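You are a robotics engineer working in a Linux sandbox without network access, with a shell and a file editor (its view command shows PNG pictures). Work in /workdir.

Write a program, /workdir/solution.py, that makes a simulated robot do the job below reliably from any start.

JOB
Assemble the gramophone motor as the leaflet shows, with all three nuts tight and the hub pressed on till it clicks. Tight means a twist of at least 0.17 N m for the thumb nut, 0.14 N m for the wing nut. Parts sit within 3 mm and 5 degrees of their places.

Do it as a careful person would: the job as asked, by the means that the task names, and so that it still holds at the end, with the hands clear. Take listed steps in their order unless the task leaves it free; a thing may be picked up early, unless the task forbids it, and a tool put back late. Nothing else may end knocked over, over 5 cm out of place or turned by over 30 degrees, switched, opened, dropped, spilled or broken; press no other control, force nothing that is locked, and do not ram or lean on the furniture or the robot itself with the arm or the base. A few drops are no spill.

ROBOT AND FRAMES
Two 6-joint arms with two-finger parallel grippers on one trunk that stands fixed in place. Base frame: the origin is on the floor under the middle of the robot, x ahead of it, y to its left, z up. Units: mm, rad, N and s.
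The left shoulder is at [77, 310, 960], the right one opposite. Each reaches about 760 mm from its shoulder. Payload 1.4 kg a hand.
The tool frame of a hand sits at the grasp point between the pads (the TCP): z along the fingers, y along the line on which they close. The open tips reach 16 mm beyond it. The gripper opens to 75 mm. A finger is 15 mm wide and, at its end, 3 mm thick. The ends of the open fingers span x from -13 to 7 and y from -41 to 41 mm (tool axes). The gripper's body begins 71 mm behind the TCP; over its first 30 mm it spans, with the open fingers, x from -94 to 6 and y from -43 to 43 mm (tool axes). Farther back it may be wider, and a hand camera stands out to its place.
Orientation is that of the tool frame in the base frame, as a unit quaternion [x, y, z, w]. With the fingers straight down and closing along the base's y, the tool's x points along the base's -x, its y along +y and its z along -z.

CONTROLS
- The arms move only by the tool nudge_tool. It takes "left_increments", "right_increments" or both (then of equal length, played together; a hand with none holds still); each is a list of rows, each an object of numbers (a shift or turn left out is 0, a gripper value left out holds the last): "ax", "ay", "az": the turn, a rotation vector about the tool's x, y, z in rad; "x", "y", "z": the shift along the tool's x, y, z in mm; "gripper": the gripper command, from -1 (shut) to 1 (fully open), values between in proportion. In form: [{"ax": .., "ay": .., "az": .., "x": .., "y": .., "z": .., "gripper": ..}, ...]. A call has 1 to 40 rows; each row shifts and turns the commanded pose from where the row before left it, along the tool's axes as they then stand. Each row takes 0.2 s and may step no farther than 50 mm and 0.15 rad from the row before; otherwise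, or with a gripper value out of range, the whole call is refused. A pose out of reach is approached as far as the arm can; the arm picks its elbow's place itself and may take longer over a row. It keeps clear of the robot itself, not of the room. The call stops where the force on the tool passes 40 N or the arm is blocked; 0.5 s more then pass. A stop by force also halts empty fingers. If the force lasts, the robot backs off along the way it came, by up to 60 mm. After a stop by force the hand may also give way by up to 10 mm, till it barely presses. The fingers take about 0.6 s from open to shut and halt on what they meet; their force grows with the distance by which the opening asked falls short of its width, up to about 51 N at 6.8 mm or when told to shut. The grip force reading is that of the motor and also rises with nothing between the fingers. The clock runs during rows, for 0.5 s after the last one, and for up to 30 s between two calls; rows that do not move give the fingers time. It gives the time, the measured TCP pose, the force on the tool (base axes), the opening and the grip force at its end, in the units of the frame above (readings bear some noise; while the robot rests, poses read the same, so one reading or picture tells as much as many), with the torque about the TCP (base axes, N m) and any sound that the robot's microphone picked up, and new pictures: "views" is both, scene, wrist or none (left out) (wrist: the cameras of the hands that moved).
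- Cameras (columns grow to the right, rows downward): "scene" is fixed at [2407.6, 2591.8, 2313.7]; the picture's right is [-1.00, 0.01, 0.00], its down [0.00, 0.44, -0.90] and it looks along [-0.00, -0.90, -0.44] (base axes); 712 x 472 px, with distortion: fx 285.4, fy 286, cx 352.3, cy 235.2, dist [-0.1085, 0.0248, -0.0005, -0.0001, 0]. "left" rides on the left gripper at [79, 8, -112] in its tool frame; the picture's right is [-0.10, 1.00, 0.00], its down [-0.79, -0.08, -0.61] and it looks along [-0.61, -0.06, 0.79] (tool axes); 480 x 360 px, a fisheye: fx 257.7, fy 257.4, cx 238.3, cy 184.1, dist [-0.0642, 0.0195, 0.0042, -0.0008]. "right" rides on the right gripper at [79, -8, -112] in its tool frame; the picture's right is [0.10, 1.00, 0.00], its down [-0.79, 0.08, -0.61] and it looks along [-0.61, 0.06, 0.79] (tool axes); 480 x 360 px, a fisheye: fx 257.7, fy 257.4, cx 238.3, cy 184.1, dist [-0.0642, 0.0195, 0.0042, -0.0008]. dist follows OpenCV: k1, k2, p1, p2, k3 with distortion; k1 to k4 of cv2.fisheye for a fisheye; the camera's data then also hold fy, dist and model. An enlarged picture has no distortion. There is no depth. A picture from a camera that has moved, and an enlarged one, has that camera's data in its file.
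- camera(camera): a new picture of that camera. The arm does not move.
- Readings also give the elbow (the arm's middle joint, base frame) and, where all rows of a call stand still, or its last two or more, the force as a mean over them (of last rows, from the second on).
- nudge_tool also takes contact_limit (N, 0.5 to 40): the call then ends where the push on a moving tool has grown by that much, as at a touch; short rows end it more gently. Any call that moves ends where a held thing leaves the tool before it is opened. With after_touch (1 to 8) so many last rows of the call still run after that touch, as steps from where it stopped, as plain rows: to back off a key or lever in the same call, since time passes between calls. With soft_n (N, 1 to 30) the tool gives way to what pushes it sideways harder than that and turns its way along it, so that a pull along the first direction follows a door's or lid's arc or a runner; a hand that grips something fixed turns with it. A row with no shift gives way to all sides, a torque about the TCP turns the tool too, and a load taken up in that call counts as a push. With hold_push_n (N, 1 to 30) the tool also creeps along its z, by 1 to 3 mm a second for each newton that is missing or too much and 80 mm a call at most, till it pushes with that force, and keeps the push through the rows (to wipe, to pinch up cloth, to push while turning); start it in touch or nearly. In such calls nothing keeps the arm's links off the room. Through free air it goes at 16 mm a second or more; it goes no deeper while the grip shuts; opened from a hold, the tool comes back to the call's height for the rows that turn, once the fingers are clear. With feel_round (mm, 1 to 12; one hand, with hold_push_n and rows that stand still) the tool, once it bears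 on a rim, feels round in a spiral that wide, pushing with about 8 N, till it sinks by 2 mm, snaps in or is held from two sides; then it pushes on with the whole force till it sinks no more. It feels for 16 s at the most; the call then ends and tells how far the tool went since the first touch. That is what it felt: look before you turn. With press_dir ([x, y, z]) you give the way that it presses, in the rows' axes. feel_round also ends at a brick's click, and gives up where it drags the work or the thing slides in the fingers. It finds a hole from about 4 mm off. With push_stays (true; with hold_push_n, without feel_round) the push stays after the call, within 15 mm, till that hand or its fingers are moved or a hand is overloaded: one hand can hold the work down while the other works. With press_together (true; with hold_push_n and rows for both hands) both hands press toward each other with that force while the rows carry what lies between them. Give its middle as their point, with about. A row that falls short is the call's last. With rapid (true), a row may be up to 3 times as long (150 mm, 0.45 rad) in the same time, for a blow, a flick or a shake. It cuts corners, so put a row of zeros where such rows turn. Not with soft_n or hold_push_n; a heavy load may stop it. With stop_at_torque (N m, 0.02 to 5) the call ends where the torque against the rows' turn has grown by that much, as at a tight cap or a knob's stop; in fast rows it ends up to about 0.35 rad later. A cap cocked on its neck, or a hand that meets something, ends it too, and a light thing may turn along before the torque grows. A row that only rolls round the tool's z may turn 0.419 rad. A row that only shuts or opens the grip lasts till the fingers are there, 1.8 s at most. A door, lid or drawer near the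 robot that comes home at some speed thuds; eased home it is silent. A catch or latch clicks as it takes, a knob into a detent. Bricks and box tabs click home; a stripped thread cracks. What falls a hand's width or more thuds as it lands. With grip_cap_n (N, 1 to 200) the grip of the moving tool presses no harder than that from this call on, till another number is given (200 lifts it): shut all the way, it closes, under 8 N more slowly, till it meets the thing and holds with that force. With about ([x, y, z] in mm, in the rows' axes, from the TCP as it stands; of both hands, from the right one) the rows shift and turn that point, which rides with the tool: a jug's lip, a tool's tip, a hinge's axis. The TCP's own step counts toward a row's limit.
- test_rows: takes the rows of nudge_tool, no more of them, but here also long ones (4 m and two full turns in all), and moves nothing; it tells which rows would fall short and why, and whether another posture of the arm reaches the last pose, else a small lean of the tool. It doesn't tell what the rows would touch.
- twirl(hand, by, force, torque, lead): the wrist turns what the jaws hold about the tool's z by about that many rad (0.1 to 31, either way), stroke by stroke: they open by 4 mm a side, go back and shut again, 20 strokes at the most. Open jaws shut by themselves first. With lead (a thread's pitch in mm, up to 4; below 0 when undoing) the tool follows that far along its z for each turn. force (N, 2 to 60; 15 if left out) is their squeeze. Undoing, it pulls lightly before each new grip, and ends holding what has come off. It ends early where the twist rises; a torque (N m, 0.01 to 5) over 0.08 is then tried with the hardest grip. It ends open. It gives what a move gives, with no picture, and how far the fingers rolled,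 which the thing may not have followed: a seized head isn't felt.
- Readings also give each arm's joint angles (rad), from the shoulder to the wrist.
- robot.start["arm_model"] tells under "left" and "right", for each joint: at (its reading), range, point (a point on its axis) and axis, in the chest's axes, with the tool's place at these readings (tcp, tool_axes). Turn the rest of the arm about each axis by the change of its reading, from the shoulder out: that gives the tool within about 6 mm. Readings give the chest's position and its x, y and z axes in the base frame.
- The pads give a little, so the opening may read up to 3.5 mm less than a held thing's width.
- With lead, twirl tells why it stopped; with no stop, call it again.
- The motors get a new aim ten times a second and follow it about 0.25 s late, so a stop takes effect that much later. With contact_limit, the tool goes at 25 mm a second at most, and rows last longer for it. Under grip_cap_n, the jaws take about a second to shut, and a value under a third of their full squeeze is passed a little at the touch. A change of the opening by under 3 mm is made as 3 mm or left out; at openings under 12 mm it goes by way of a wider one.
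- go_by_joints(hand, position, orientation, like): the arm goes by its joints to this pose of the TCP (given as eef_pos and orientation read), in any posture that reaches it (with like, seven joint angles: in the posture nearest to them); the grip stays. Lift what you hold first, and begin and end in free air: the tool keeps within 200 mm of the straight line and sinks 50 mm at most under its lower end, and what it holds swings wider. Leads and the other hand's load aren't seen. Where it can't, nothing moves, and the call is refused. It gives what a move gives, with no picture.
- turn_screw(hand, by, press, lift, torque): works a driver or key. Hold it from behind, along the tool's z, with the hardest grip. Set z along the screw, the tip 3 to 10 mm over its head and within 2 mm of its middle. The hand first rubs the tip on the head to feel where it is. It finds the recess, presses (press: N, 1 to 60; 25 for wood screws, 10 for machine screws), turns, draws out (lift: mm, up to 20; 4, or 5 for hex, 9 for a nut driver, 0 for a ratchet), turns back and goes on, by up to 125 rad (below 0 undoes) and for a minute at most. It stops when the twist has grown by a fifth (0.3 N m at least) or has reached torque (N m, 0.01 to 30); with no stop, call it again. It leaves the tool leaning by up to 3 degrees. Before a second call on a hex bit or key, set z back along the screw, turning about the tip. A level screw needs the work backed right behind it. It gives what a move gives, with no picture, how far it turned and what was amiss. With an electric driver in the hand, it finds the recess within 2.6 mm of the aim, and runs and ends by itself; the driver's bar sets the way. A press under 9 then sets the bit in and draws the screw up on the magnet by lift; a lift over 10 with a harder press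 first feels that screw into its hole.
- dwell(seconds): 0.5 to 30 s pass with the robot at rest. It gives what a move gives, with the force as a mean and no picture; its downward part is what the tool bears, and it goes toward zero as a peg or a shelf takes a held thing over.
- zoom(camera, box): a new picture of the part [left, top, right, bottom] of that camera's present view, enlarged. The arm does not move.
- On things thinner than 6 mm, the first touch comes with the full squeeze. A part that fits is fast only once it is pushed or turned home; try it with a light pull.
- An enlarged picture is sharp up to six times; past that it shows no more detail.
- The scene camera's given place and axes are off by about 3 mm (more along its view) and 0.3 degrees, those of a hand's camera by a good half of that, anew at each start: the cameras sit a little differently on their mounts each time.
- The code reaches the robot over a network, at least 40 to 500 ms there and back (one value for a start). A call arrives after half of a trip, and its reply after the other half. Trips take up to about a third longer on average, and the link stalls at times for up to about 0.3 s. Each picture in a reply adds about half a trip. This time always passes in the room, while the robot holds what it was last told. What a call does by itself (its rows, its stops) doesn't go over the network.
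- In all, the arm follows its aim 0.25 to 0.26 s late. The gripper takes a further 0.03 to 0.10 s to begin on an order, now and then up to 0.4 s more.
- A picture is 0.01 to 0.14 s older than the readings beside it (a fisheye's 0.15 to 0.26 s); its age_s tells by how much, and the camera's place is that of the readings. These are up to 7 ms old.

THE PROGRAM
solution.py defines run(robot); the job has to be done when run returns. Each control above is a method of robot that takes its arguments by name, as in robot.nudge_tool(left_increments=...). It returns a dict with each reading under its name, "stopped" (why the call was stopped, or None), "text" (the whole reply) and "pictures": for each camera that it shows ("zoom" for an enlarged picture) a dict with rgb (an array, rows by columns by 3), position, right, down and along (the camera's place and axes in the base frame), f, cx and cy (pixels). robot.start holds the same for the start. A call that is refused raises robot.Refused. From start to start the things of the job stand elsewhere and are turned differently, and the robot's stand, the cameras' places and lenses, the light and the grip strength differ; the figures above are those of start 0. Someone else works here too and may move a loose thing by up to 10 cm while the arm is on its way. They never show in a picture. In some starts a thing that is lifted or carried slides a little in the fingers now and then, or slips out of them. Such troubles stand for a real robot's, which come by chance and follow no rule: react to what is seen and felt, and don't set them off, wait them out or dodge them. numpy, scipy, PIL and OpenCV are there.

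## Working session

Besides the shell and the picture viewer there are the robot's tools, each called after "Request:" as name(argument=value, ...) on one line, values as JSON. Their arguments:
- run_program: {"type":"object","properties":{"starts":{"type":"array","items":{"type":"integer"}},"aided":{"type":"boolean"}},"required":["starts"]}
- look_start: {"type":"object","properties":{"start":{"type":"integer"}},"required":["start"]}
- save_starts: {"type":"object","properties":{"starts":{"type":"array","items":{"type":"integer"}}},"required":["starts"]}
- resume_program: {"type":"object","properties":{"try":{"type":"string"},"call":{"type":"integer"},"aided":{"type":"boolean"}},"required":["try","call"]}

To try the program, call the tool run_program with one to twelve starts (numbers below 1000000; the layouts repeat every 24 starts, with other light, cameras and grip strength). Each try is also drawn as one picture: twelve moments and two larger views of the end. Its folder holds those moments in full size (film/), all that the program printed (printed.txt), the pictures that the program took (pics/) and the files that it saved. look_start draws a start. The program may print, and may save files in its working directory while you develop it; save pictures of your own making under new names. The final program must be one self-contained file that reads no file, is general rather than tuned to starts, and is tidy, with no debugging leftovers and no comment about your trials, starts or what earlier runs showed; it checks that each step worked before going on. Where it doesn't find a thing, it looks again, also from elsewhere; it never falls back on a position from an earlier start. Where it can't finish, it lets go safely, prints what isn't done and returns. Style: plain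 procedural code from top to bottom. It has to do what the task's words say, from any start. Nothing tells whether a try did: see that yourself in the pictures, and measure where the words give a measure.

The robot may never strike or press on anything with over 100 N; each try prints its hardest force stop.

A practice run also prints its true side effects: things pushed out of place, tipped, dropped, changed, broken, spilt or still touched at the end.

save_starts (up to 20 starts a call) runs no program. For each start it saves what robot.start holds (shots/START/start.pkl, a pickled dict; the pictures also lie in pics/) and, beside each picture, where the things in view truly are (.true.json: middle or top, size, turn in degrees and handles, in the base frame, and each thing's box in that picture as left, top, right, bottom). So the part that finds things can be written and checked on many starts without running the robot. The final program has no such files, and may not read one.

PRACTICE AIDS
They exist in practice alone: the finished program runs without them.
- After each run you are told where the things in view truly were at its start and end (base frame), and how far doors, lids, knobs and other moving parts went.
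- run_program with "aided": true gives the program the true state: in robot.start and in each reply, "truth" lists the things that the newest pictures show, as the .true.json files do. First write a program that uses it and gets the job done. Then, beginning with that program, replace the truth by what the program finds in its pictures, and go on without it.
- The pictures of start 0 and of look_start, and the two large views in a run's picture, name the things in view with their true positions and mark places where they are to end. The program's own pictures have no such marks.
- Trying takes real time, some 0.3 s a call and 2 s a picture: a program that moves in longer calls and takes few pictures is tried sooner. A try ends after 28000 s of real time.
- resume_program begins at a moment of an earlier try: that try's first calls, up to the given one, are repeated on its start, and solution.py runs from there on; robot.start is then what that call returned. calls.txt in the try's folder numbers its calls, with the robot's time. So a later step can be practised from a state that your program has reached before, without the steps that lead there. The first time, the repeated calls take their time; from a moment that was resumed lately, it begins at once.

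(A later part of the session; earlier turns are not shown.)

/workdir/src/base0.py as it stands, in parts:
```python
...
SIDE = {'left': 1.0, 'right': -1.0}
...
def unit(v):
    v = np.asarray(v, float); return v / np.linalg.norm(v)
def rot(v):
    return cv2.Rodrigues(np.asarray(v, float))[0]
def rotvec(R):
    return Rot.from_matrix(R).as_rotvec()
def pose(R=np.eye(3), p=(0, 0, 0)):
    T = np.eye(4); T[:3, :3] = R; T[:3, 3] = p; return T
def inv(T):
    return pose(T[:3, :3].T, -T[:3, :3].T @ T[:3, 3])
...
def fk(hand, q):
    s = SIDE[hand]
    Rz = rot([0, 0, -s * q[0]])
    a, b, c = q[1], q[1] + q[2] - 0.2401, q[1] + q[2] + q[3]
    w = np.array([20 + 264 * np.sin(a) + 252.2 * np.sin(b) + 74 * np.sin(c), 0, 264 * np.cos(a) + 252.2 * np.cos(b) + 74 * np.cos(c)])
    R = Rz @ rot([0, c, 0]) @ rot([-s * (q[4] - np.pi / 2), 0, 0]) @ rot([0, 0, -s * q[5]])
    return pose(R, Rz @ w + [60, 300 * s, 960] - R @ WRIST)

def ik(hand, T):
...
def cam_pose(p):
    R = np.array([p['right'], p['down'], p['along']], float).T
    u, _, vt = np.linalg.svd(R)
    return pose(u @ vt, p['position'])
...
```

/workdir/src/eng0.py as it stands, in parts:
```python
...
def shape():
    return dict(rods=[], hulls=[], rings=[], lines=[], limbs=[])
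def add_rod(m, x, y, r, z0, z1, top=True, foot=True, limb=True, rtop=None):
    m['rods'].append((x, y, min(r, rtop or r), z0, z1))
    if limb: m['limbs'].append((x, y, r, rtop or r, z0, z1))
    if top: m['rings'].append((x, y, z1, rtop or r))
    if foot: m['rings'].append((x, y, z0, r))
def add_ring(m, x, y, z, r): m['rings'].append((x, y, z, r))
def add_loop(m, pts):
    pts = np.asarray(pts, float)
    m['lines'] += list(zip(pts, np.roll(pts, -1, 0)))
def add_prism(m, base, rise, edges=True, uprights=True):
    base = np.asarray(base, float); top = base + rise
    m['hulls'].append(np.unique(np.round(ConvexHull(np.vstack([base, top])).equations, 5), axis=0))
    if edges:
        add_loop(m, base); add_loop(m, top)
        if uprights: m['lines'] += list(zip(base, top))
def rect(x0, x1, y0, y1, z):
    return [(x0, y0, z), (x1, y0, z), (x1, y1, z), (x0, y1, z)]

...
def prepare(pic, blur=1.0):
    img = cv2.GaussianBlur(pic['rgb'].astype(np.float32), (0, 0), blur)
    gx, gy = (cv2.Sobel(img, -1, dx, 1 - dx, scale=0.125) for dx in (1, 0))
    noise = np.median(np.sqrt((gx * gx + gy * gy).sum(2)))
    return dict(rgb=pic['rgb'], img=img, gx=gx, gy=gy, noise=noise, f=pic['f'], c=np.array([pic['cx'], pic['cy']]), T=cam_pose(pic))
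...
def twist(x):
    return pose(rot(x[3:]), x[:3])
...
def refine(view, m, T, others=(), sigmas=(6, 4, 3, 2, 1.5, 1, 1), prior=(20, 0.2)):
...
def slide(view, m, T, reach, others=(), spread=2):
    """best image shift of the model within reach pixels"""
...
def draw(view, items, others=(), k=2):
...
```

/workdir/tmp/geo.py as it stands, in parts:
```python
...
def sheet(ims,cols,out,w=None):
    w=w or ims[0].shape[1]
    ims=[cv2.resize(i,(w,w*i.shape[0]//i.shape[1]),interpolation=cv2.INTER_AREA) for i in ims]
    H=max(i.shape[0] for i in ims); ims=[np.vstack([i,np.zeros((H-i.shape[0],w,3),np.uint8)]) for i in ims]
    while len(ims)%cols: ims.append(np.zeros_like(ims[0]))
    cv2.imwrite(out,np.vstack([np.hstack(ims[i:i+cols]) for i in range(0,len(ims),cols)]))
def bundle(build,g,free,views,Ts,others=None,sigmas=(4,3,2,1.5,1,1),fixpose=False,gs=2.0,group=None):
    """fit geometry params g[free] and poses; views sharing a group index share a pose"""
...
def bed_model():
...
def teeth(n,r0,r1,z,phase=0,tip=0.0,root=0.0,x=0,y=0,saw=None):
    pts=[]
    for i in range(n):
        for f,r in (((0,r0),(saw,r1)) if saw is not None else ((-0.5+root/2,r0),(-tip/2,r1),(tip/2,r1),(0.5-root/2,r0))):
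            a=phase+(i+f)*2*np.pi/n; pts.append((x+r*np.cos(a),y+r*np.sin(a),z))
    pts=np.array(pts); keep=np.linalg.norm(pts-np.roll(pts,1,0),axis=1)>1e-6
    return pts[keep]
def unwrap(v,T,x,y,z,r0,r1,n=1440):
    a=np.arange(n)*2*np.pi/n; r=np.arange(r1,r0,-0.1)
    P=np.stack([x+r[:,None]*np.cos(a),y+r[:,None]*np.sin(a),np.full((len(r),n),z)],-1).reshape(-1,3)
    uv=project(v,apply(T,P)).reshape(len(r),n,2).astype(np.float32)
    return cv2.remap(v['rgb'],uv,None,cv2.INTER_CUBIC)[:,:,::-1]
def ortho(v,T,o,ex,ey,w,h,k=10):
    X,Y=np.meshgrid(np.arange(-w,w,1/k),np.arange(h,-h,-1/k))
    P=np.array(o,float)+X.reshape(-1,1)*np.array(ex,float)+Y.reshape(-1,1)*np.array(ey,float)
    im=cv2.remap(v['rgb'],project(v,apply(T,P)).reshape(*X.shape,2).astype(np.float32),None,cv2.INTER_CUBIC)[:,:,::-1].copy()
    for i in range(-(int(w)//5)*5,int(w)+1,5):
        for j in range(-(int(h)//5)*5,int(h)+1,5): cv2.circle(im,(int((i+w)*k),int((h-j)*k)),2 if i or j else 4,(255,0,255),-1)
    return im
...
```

View /workdir/tmp/a.png

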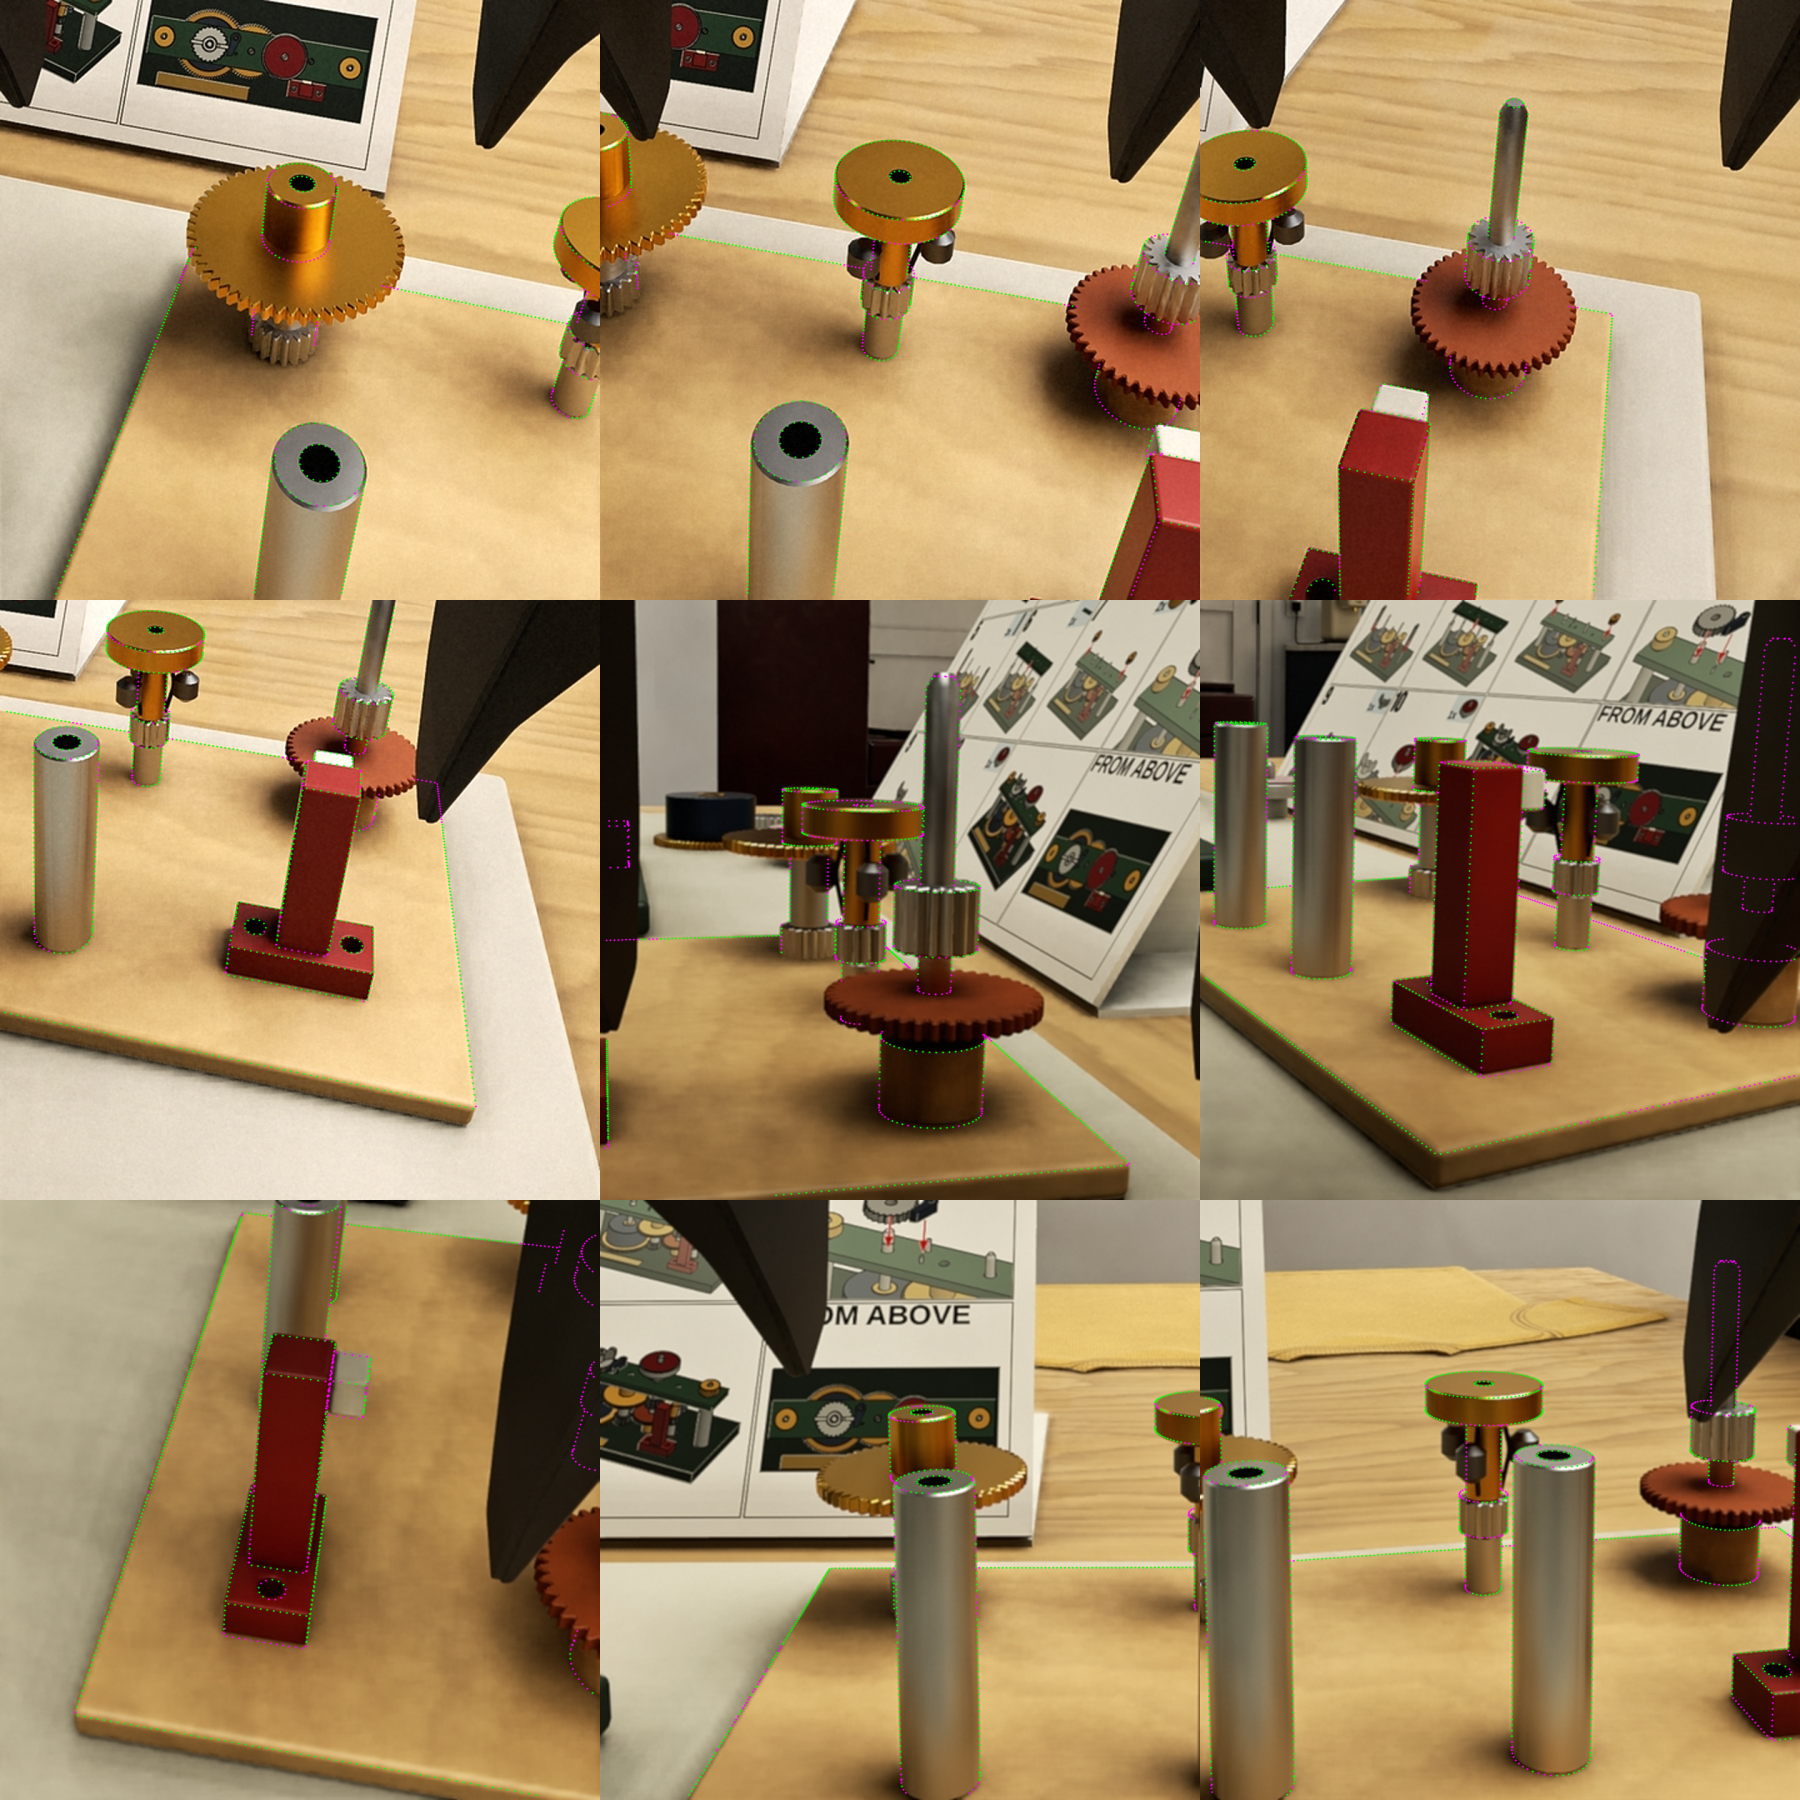

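```bash
cd /workdir
cat > tmp/g3.py <<'E'
exec(open('/workdir/tmp/geo.py').read())
g,Ts,V=pickle.load(open('tmp/pegfit.pkl','rb'))
ims=[ortho(V[0],Ts[0],[40,75,38],[0,-1,0],[1,0,0],30,30),ortho(V[2],Ts[2],[40,-75,26],[0,-1,0],[1,0,0],30,30)]
def side(k,o,w=30,h=30):
    e=inv(Ts[k])[:3,3]-o; ex=unit([-e[1],e[0],0]); return ortho(V[k],Ts[k],o,ex,[0,0,1],w,h)
ims+=[side(6,np.array([40,-75,25.])),side(6,np.array([40,75,25.]))]
L=pickle.load(open('runs/007_start1/log.pkl','rb'))
# kinematic calibration of this start from the bed views
gb,Tb=pickle.load(open('tmp/bedfit.pkl','rb')); B=pose(p=[465,-35,752]); m=bed_model(); d=pickle.load(open('shots/1/start.pkl','rb'))
cal={}
for h in SIDE:
    am=d['arm_model'][h]; C=inv(fk(h,np.delete(am['at'],2)))@cam_pose(d['pictures'][h]); D=[]
    for i in range(3,19,2):
        if L[i]['hand']==h:
            v=prepare(L[i]['pic']); T,s=refine(v,m,Tb[i-2]@pose(p=[0,0,-1.4]),sigmas=(1.5,1,1)); D.append((ik(h,v['T']@inv(C)),B@inv(T)))
    def model(x,q,h=h,C=C):
        return pose(p=[60,300*SIDE[h],960])@twist(x[12:18]*[5,5,5,.01,.03,.01])@pose(p=[-60,-300*SIDE[h],-960])@fk(h,q+x[:6]*[.01,.01,.01,.04,.04,.05])@C@twist(x[6:12]*[1.5,1.5,1.5,.003,.003,.003])
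    def res(x): return np.r_[np.concatenate([np.r_[(model(x,q)-Tc)[:3,3]/0.7,rotvec(model(x,q)[:3,:3]@Tc[:3,:3].T)/0.003] for q,Tc in D]),x]
    x=least_squares(res,np.zeros(18)).x
    for i,e in enumerate(L):
        if e['hand']==h: cal[i]=model(x,ik(h,cam_pose(e['pic'])@inv(C)))
pickle.dump(cal,open('tmp/cal7.pkl','wb'))
for i,o in ((21,[558,176,760]),(31,[361,141,762]),(34,[367,208,766]),(37,[314,-77,750])):
    ims.append(ortho(prepare(L[i]['pic']),inv(cal[i]),o,[0,-1,0],[1,0,0],30,30))
sheet(ims,4,'tmp/a.png',480)
E
python3 tmp/g3.py
```

```text
(no output)
```

View /workdir/tmp/a.png

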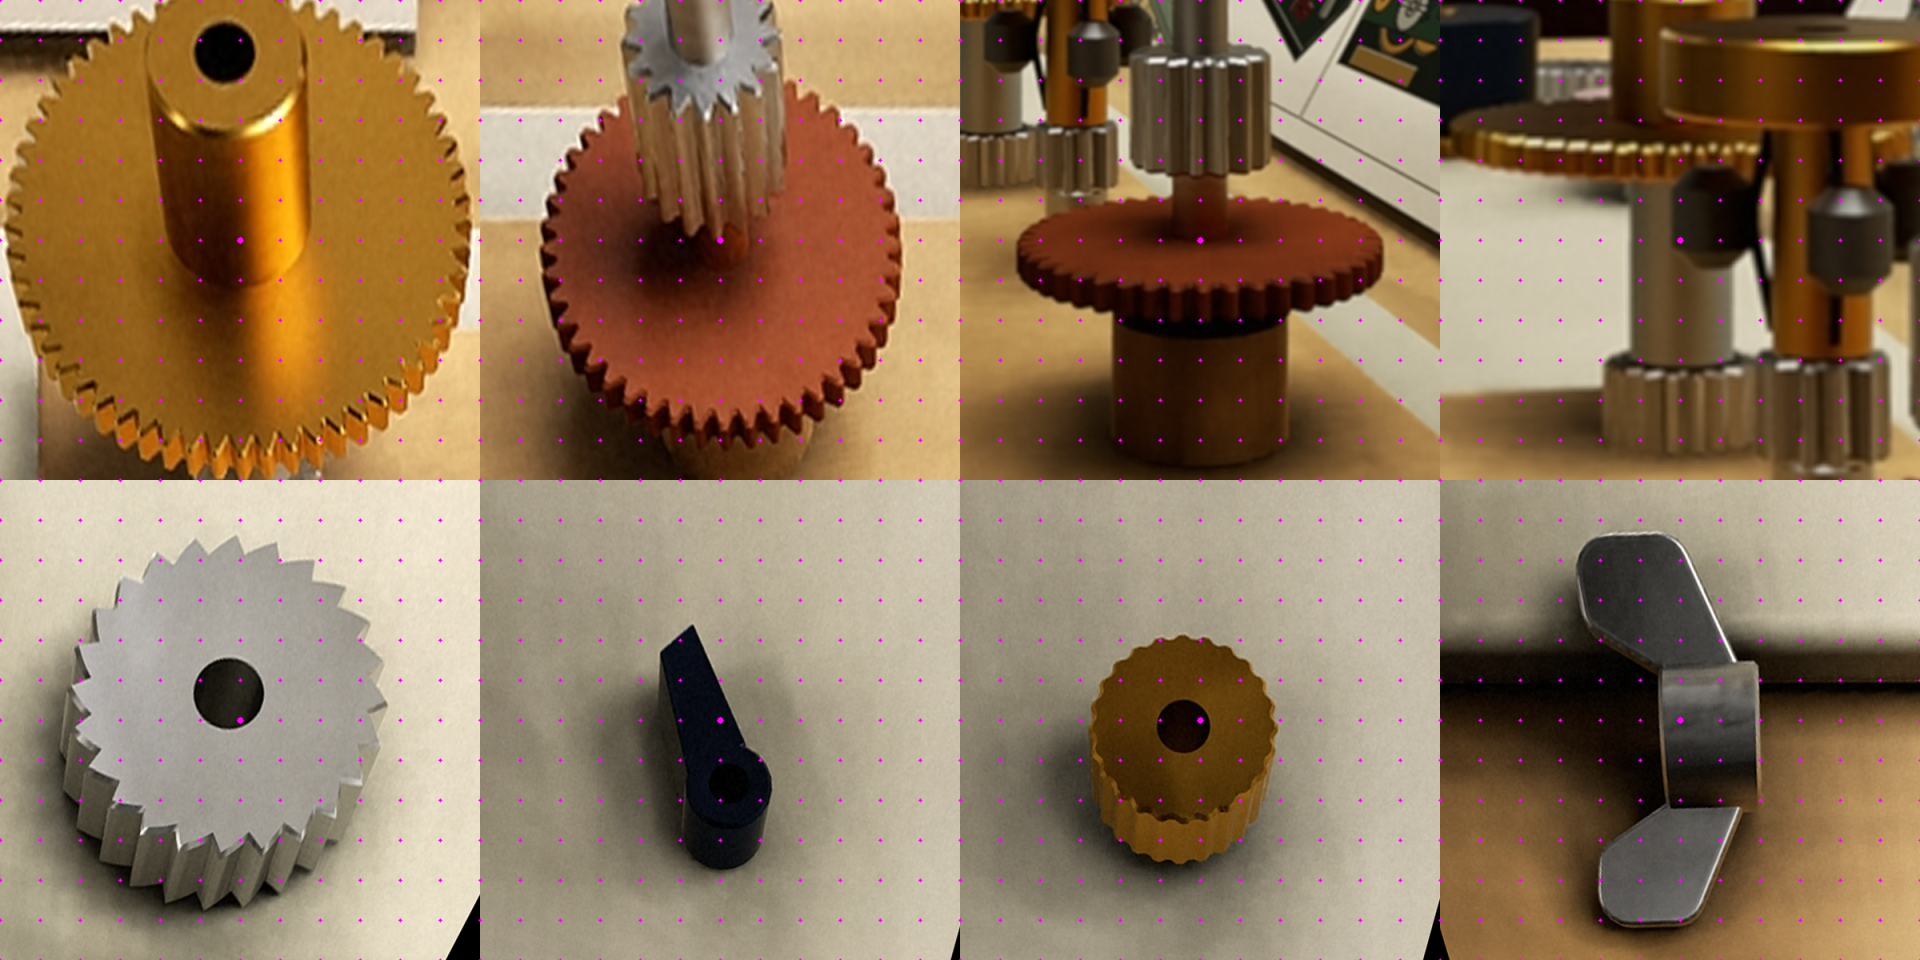

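```bash
cd /workdir; cat >> tmp/geo.py <<'E'
def gear(m,n,r0,r1,z0,z1,ph=0,x=0,y=0,tip=0.2,root=0.2):
    add_rod(m,x,y,r0,z0,z1,False,False,False); add_loop(m,teeth(n,r0,r1,z1,ph,tip,root,x,y))
def second(g):
    m=shape(); gear(m,56,g['r0'],g['r1'],34,g['z1'],g['ph']*0.03,tip=g['tip']*.1,root=g['root']*.1); add_rod(m,0,0,9,38,55.6); add_ring(m,0,0,56,3.15); return m
def spindle(g):
    m=shape(); gear(m,44,g['r0'],g['r1'],22,g['z1'],g['ph']*0.03,tip=g['tip']*.1,root=g['root']*.1); add_rod(m,0,0,3.45,26,88,top=False); add_rod(m,0,0,8.7,35,48); return m
def barrel(g):
    m=shape(); gear(m,72,34.75,37,0,g['z1'],g['ph']*0.03); add_rod(m,0,0,g['r'],g['z1'],g['zd']-g['c'],top=False); add_rod(m,0,0,g['r'],g['zd']-g['c'],g['zd'],rtop=g['r']-g['c'],limb=False)
    add_rod(m,0,0,g['rh'],g['zd'],32); add_ring(m,0,0,32,g['h']); return m
def ratchet(g):
    m=shape(); add_rod(m,0,0,17,0,8,False,False,False); t=teeth(24,g['r0'],g['r1'],8,0,saw=g['saw']*.1); add_loop(m,t); add_ring(m,0,0,8,g['h'])
    for p in t[1::2]: m['lines'].append((p,p-[0,0,8]))
    add_loop(m,t-[0,0,8]); return m
def pawl(g):
    m=shape(); add_rod(m,0,0,g['r'],0,10); add_ring(m,0,0,10,g['h'])
    add_prism(m,[(0,g['a'],0),(g['bx'],g['by'],0),(g['cx'],g['cy'],0),(0,g['d'],0)],[0,0,10],edges=False)
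    pts=np.array([(3,g['a']+(g['by']-g['a'])*3/g['bx'],0),(g['bx'],g['by'],0),(g['cx'],g['cy'],0),(3,g['d']+(g['cy']-g['d'])*3/g['cx'],0)])
    for z in (0,10): m['lines']+=list(zip(pts[:-1]+[0,0,z],pts[1:]+[0,0,z]))
    m['lines']+=list(zip(pts[1:3],pts[1:3]+[0,0,10])); return m
def nut(g):
    m=shape(); add_rod(m,0,0,g['r'],g['z'],14); add_rod(m,0,0,g['rc'],0,g['z'],top=False); add_ring(m,0,0,14,g['h']); return m
def wing(g):
    m=shape(); add_rod(m,0,0,g['r'],0,g['z']); add_ring(m,0,0,0,g['h']); add_ring(m,0,0,g['z'],g['h'])
    for s in (1,-1): add_prism(m,[(s*g[f'x{i}'],-g['t'],g[f'z{i}']) for i in range(6)],[0,2*g['t'],0],uprights=False)
    return m
def hub(g):
    m=shape(); add_rod(m,0,0,g['rb'],0,g['z0'],top=False); add_rod(m,0,0,24,g['z0'],g['z1']); add_rod(m,0,0,g['rf'],g['z1'],g['z2'],foot=False,limb=False)
    add_rod(m,0,0,g['rp'],g['z2'],g['z3'],top=False); add_rod(m,0,0,g['rp'],g['z3'],g['z4'],rtop=g['rt']); return m
def bridge(g):
    m=shape(); add_prism(m,rect(-g['w'],g['w'],-g['l'],g['l'],0),[0,0,6])
    for y,k in ((100,'hs'),(-100,'hs'),(50,'ha'),(5,'h2'),(-31,'hb'),(-59,'h3')): add_ring(m,0,y,6,g[k])
    for p in 'ps':
        add_rod(m,g[p+'x'],g[p+'y'],g[p+'r'],6,g[p+'z']-1.5,top=False); add_rod(m,g[p+'x'],g[p+'y'],g[p+'r'],g[p+'z']-1.5,g[p+'z'],rtop=g[p+'t'])
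    return m
E
cat > tmp/g4.py <<'E'
exec(open('/workdir/tmp/geo.py').read())
L=pickle.load(open('runs/007_start1/log.pkl','rb')); cal=pickle.load(open('tmp/cal7.pkl','rb')); ims=[]; R={}
def job(name,build,g,free,idx,cands,reach=50,show=(0,),pre=None):
    m=build(g); V=[];Ts=[]
    for i in idx:
        v=prepare(L[i]['pic'],1.1) if pre is None else pre[i][0]; best=(None,-1)
        for T in cands:
            T=(inv(cal[i]) if pre is None else pre[i][1])@T
            T,s=slide(v,m,T,reach); T,s=refine(v,m,T,sigmas=(4,3,2,2,1.5,1),prior=(3,0.03))
            if s>best[1]: best=(T,s)
        V.append(v); Ts.append(best[0])
    print(name,end=': '); g,Ts=bundle(build,g,free or list(g),V,Ts,sigmas=(6,5,4,4,3,3,2,2,1.5,1.5,1,1),gs=1.0); m=build(g); R[name]=g
    for k in show: ims.append(draw(V[k],[(m,Ts[k])])[::-1,::-1])
    if pre is None: print('   pos',[np.round((cal[i]@T)[:3,3],1).tolist() for i,T in zip(idx,Ts)])
def yaws(p,a,R0=np.eye(3)): return [pose(rot([0,0,np.radians(x)])@R0,p) for x in a]
_,Tp,Vp=pickle.load(open('tmp/pegfit.pkl','rb')); pre=list(zip(Vp,Tp))
job('second',second,dict(r0=26.75,r1=29,z1=38,ph=0,tip=2,root=2),None,[0,5],yaws([40,75,0],np.arange(0,6.4,.8)),1,pre=pre)
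job('spindle',spindle,dict(r0=20.75,r1=23,z1=26,ph=0,tip=2,root=2),None,[2,5,6],yaws([40,-75,0],np.arange(0,8.2,.8)),1,pre=pre)
job('barrel',barrel,dict(z1=4,ph=0,r=29,zd=30,c=1,rh=8,h=4.3),None,[19,20],yaws([664,239,740],[0,1,2,3,4]),show=(0,1))
job('ratchet',ratchet,dict(r0=17,r1=19.7,saw=8.5,h=4.4),None,[21,22],yaws([558,176,752],np.arange(0,15,2)))
job('pawl',pawl,dict(r=5.5,h=2.4,a=4.5,bx=17.5,by=2.7,cx=20,cy=-2,d=-3.7),['r','h','a','bx','by','cx','d'],[31,32,33],yaws([354,139,752],[12,18,24]),show=(0,1,2))
job('nut',nut,dict(r=11.6,z=4,rc=8,h=3.3),None,[34,35,36],yaws([367,208,752],[0]),show=(1,))
W=rot([0,0,0])@np.array([[1,0,0],[0,0,1],[0,-1,0]])
job('wing',wing,dict(r=8,z=11,h=4.3,t=2,x0=7.5,z0=2,x1=22,z1=8,x2=23.5,z2=10,x3=23.5,z3=18.5,x4=14,z4=21,x5=7.5,z5=11),None,[37,38],[pose(rot([0,0,a])@rot([0,b,0])@W,[314,-87,750]) for a in (-.1,0,.1) for b in (-.5,-.35,-.2)],show=(0,1))
job('hub',hub,dict(rb=10,z0=12,z1=20,rf=22,z2=21,rp=3.5,z3=29.5,z4=32,rt=1.5),None,[23,24],yaws([615,6,752],[0]),show=(0,1))
job('bridge',bridge,dict(w=19,l=116,hs=3.4,ha=4.4,h2=3.3,hb=3.8,h3=2.8,px=11.5,py=25,pr=2.2,pz=17,pt=1,sx=-4.5,sy=21.5,sr=1.5,sz=14,st=.8),None,range(25,31),yaws([475,233,762],[0]),show=(0,1,4))
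sheet(ims,4,'tmp/a.png',470); pickle.dump(R,open('tmp/parts.pkl','wb'))
E
python3 tmp/g4.py
```

```text
second: r0=28.54(0.11) r1=28.87(0.11) z1=38.08(0.12) ph=0.02(0.76) tip=1.97(0.77) root=2.40(0.82)
spindle: r0=22.08(0.07) r1=22.57(0.07) z1=25.34(0.06) ph=0.00(0.70) tip=1.70(0.64) root=3.41(0.70)
barrel: z1=3.92(0.05) ph=-0.03(0.76) r=28.93(0.04) zd=30.73(0.05) c=0.01(0.03) rh=8.77(0.08) h=4.26(0.10)
   pos [[668.4, 240.6, 744.6], [667.1, 239.1, 744.0]]
ratchet: r0=12.18(0.17) r1=20.87(0.07) saw=13.83(0.35) h=4.53(0.03)
   pos [[565.7, 176.4, 748.0], [563.3, 171.0, 750.2]]
pawl: r=5.47(0.03) h=2.60(0.03) a=4.89(0.06) bx=18.86(0.07) by=3.17(0.06) cx=21.14(0.10) d=-4.10(0.06)
   pos [[356.4, 139.4, 746.7], [354.0, 138.1, 749.8], [354.8, 142.6, 749.5]]
nut: r=11.99(0.06) z=4.31(0.05) rc=6.97(0.13) h=3.42(0.03)
   pos [[369.1, 209.5, 747.0], [367.4, 207.7, 749.7], [367.2, 210.8, 750.0]]
wing: r=8.24(0.11) z=11.43(0.15) h=4.63(0.07) t=1.99(0.03) x0=8.04(0.11) z0=2.28(0.06) x1=21.38(0.30) z1=8.61(0.13) x2=22.12(0.29) z2=10.94(0.28) x3=22.12(0.30) z3=20.60(0.30) x4=13.19(0.19) z4=20.97(0.29) x5=7.95(0.11) z5=11.90(0.20)
   pos [[315.5, -86.4, 743.2], [314.0, -82.9, 746.6]]
hub: rb=10.78(0.18) z0=12.58(0.16) z1=20.82(0.16) rf=22.19(0.03) z2=21.81(0.16) rp=3.47(0.04) z3=29.92(0.17) z4=31.92(0.17) rt=1.40(0.09)
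   pos [[618.0, 4.1, 752.5], [616.6, 3.8, 753.7]]
bridge: w=23.20(0.06) l=117.12(0.14) hs=3.84(0.07) ha=4.32(0.05) h2=3.45(0.05) hb=4.37(0.05) h3=2.92(0.08) px=9.22(0.07) py=23.53(0.06) pr=1.99(0.03) pz=18.26(0.07) pt=1.07(0.12) sx=-6.02(0.07) sy=20.52(0.07) sr=1.48(0.04) sz=12.06(0.07) st=0.02(0.10)
   pos [[477.0, 235.1, 762.6], [475.2, 235.0, 764.2], [472.6, 231.6, 767.0], [476.1, 234.3, 763.4], [475.9, 234.3, 764.2], [473.3, 233.4, 765.3]]
```

View /workdir/tmp/a.png

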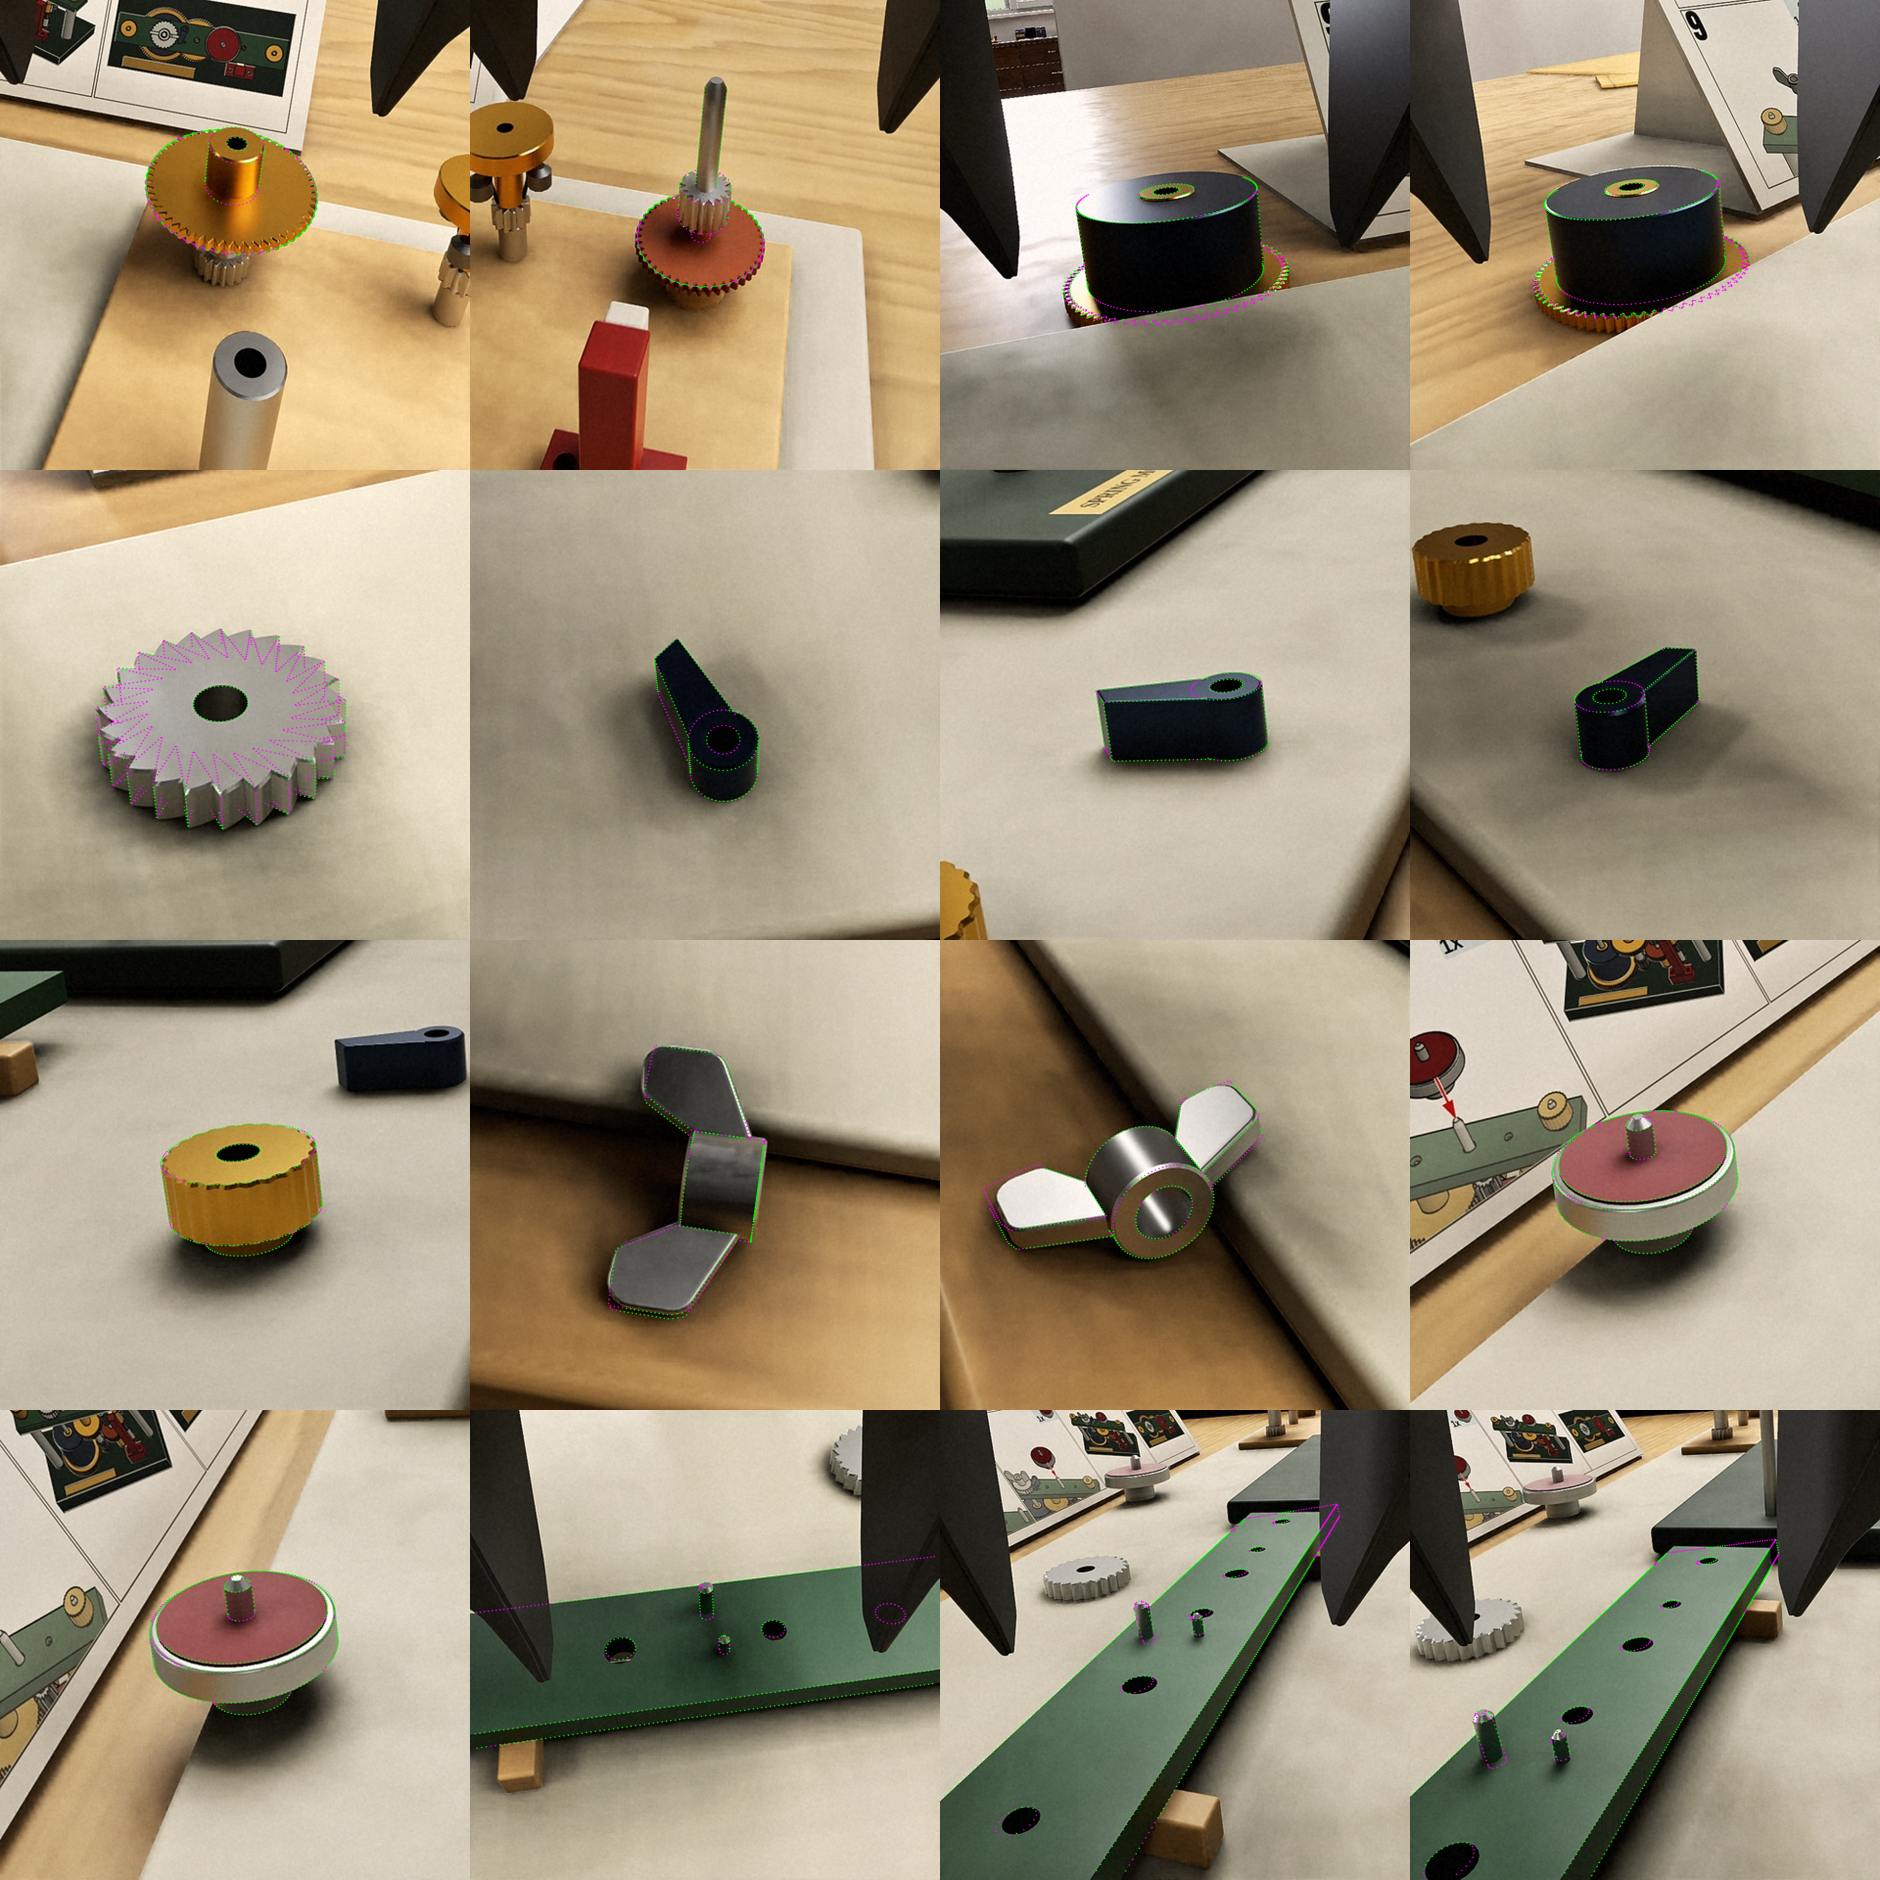

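```bash
cd /workdir; cat > tmp/g5.py <<'E'
exec(open('/workdir/tmp/g4.py').read().split("job('second'")[0])
def spec(v,T,x,y,z,r0,r1):
    im=unwrap(v,T,x,y,z,r0,r1).astype(float); F=np.abs(np.fft.rfft(im,axis=1)).sum(2); n=15+F[:,15:100].max(0).argmax()
    r=np.arange(r1,r0,-0.1); a=F[:,n]/F[:,n].max(); print('teeth',n,'r half-range',r[a>0.35].min().round(1),r[a>0.35].max().round(1)); return im.astype(np.uint8)
u=[spec(Vp[0],Tp[0],40,75,38,25,31),spec(Vp[2],Tp[2],40,-75,25.5,19,25)]
spec(Vp[5],Tp[5],40,75,38,25,31); spec(Vp[5],Tp[5],40,-75,25.5,19,25)
cv2.imwrite('tmp/b.png',np.vstack(u))
job('ratchet',ratchet,dict(r0=17,r1=19.6,saw=8.5,h=4.4),['h'],[21,22],yaws([558,176,752],np.arange(0,15,2)))
job('ratchet',ratchet,dict(r0=17,r1=19.6,saw=9.99,h=4.4),['h'],[21,22],yaws([558,176,752],np.arange(0,15,2)))
job('ratchet',ratchet,dict(r0=17,r1=19.6,saw=1.5,h=4.4),['h'],[21,22],yaws([558,176,752],np.arange(0,15,2)))
job('bridge',bridge,dict(w=20,l=116,hs=3.4,ha=4.4,h2=3.3,hb=3.8,h3=2.8,px=11.5,py=25,pr=2.2,pz=17,pt=1,sx=-4.5,sy=21.5,sr=1.5,sz=14,st=.8),'l hs ha h2 hb h3 px py pr pz pt sx sy sr sz'.split(),range(25,31),yaws([475,233,762],[-2,0,2]),show=(0,1,2,3,4))
sheet(ims,4,'tmp/a.png',470)
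E
python3 tmp/g5.py
```

```text
teeth 56 r half-range 27.0 29.9
teeth 43 r half-range 21.1 22.5
teeth 53 r half-range 25.2 29.0
teeth 43 r half-range 21.2 22.7
ratchet: h=4.28(0.02)
   pos [[556.7, 178.8, 755.9], [557.0, 179.8, 754.9]]
ratchet: h=4.27(0.02)
   pos [[556.9, 178.8, 755.8], [557.1, 179.7, 755.0]]
ratchet: h=4.28(0.02)
   pos [[558.1, 178.3, 754.9], [558.3, 177.8, 754.0]]
bridge: l=115.01(0.15) hs=3.49(0.09) ha=4.96(0.08) h2=3.40(0.04) hb=4.26(0.04) h3=2.88(0.06) px=9.29(0.06) py=22.34(0.07) pr=1.96(0.03) pz=17.52(0.06) pt=0.30(0.11) sx=-5.10(0.05) sy=19.43(0.07) sr=1.39(0.03) sz=12.47(0.07)
   pos [[469.0, 237.3, 774.7], [470.6, 246.2, 769.0], [467.6, 225.6, 771.7], [473.1, 234.2, 768.3], [471.6, 241.6, 768.8], [471.9, 230.4, 766.8]]
```

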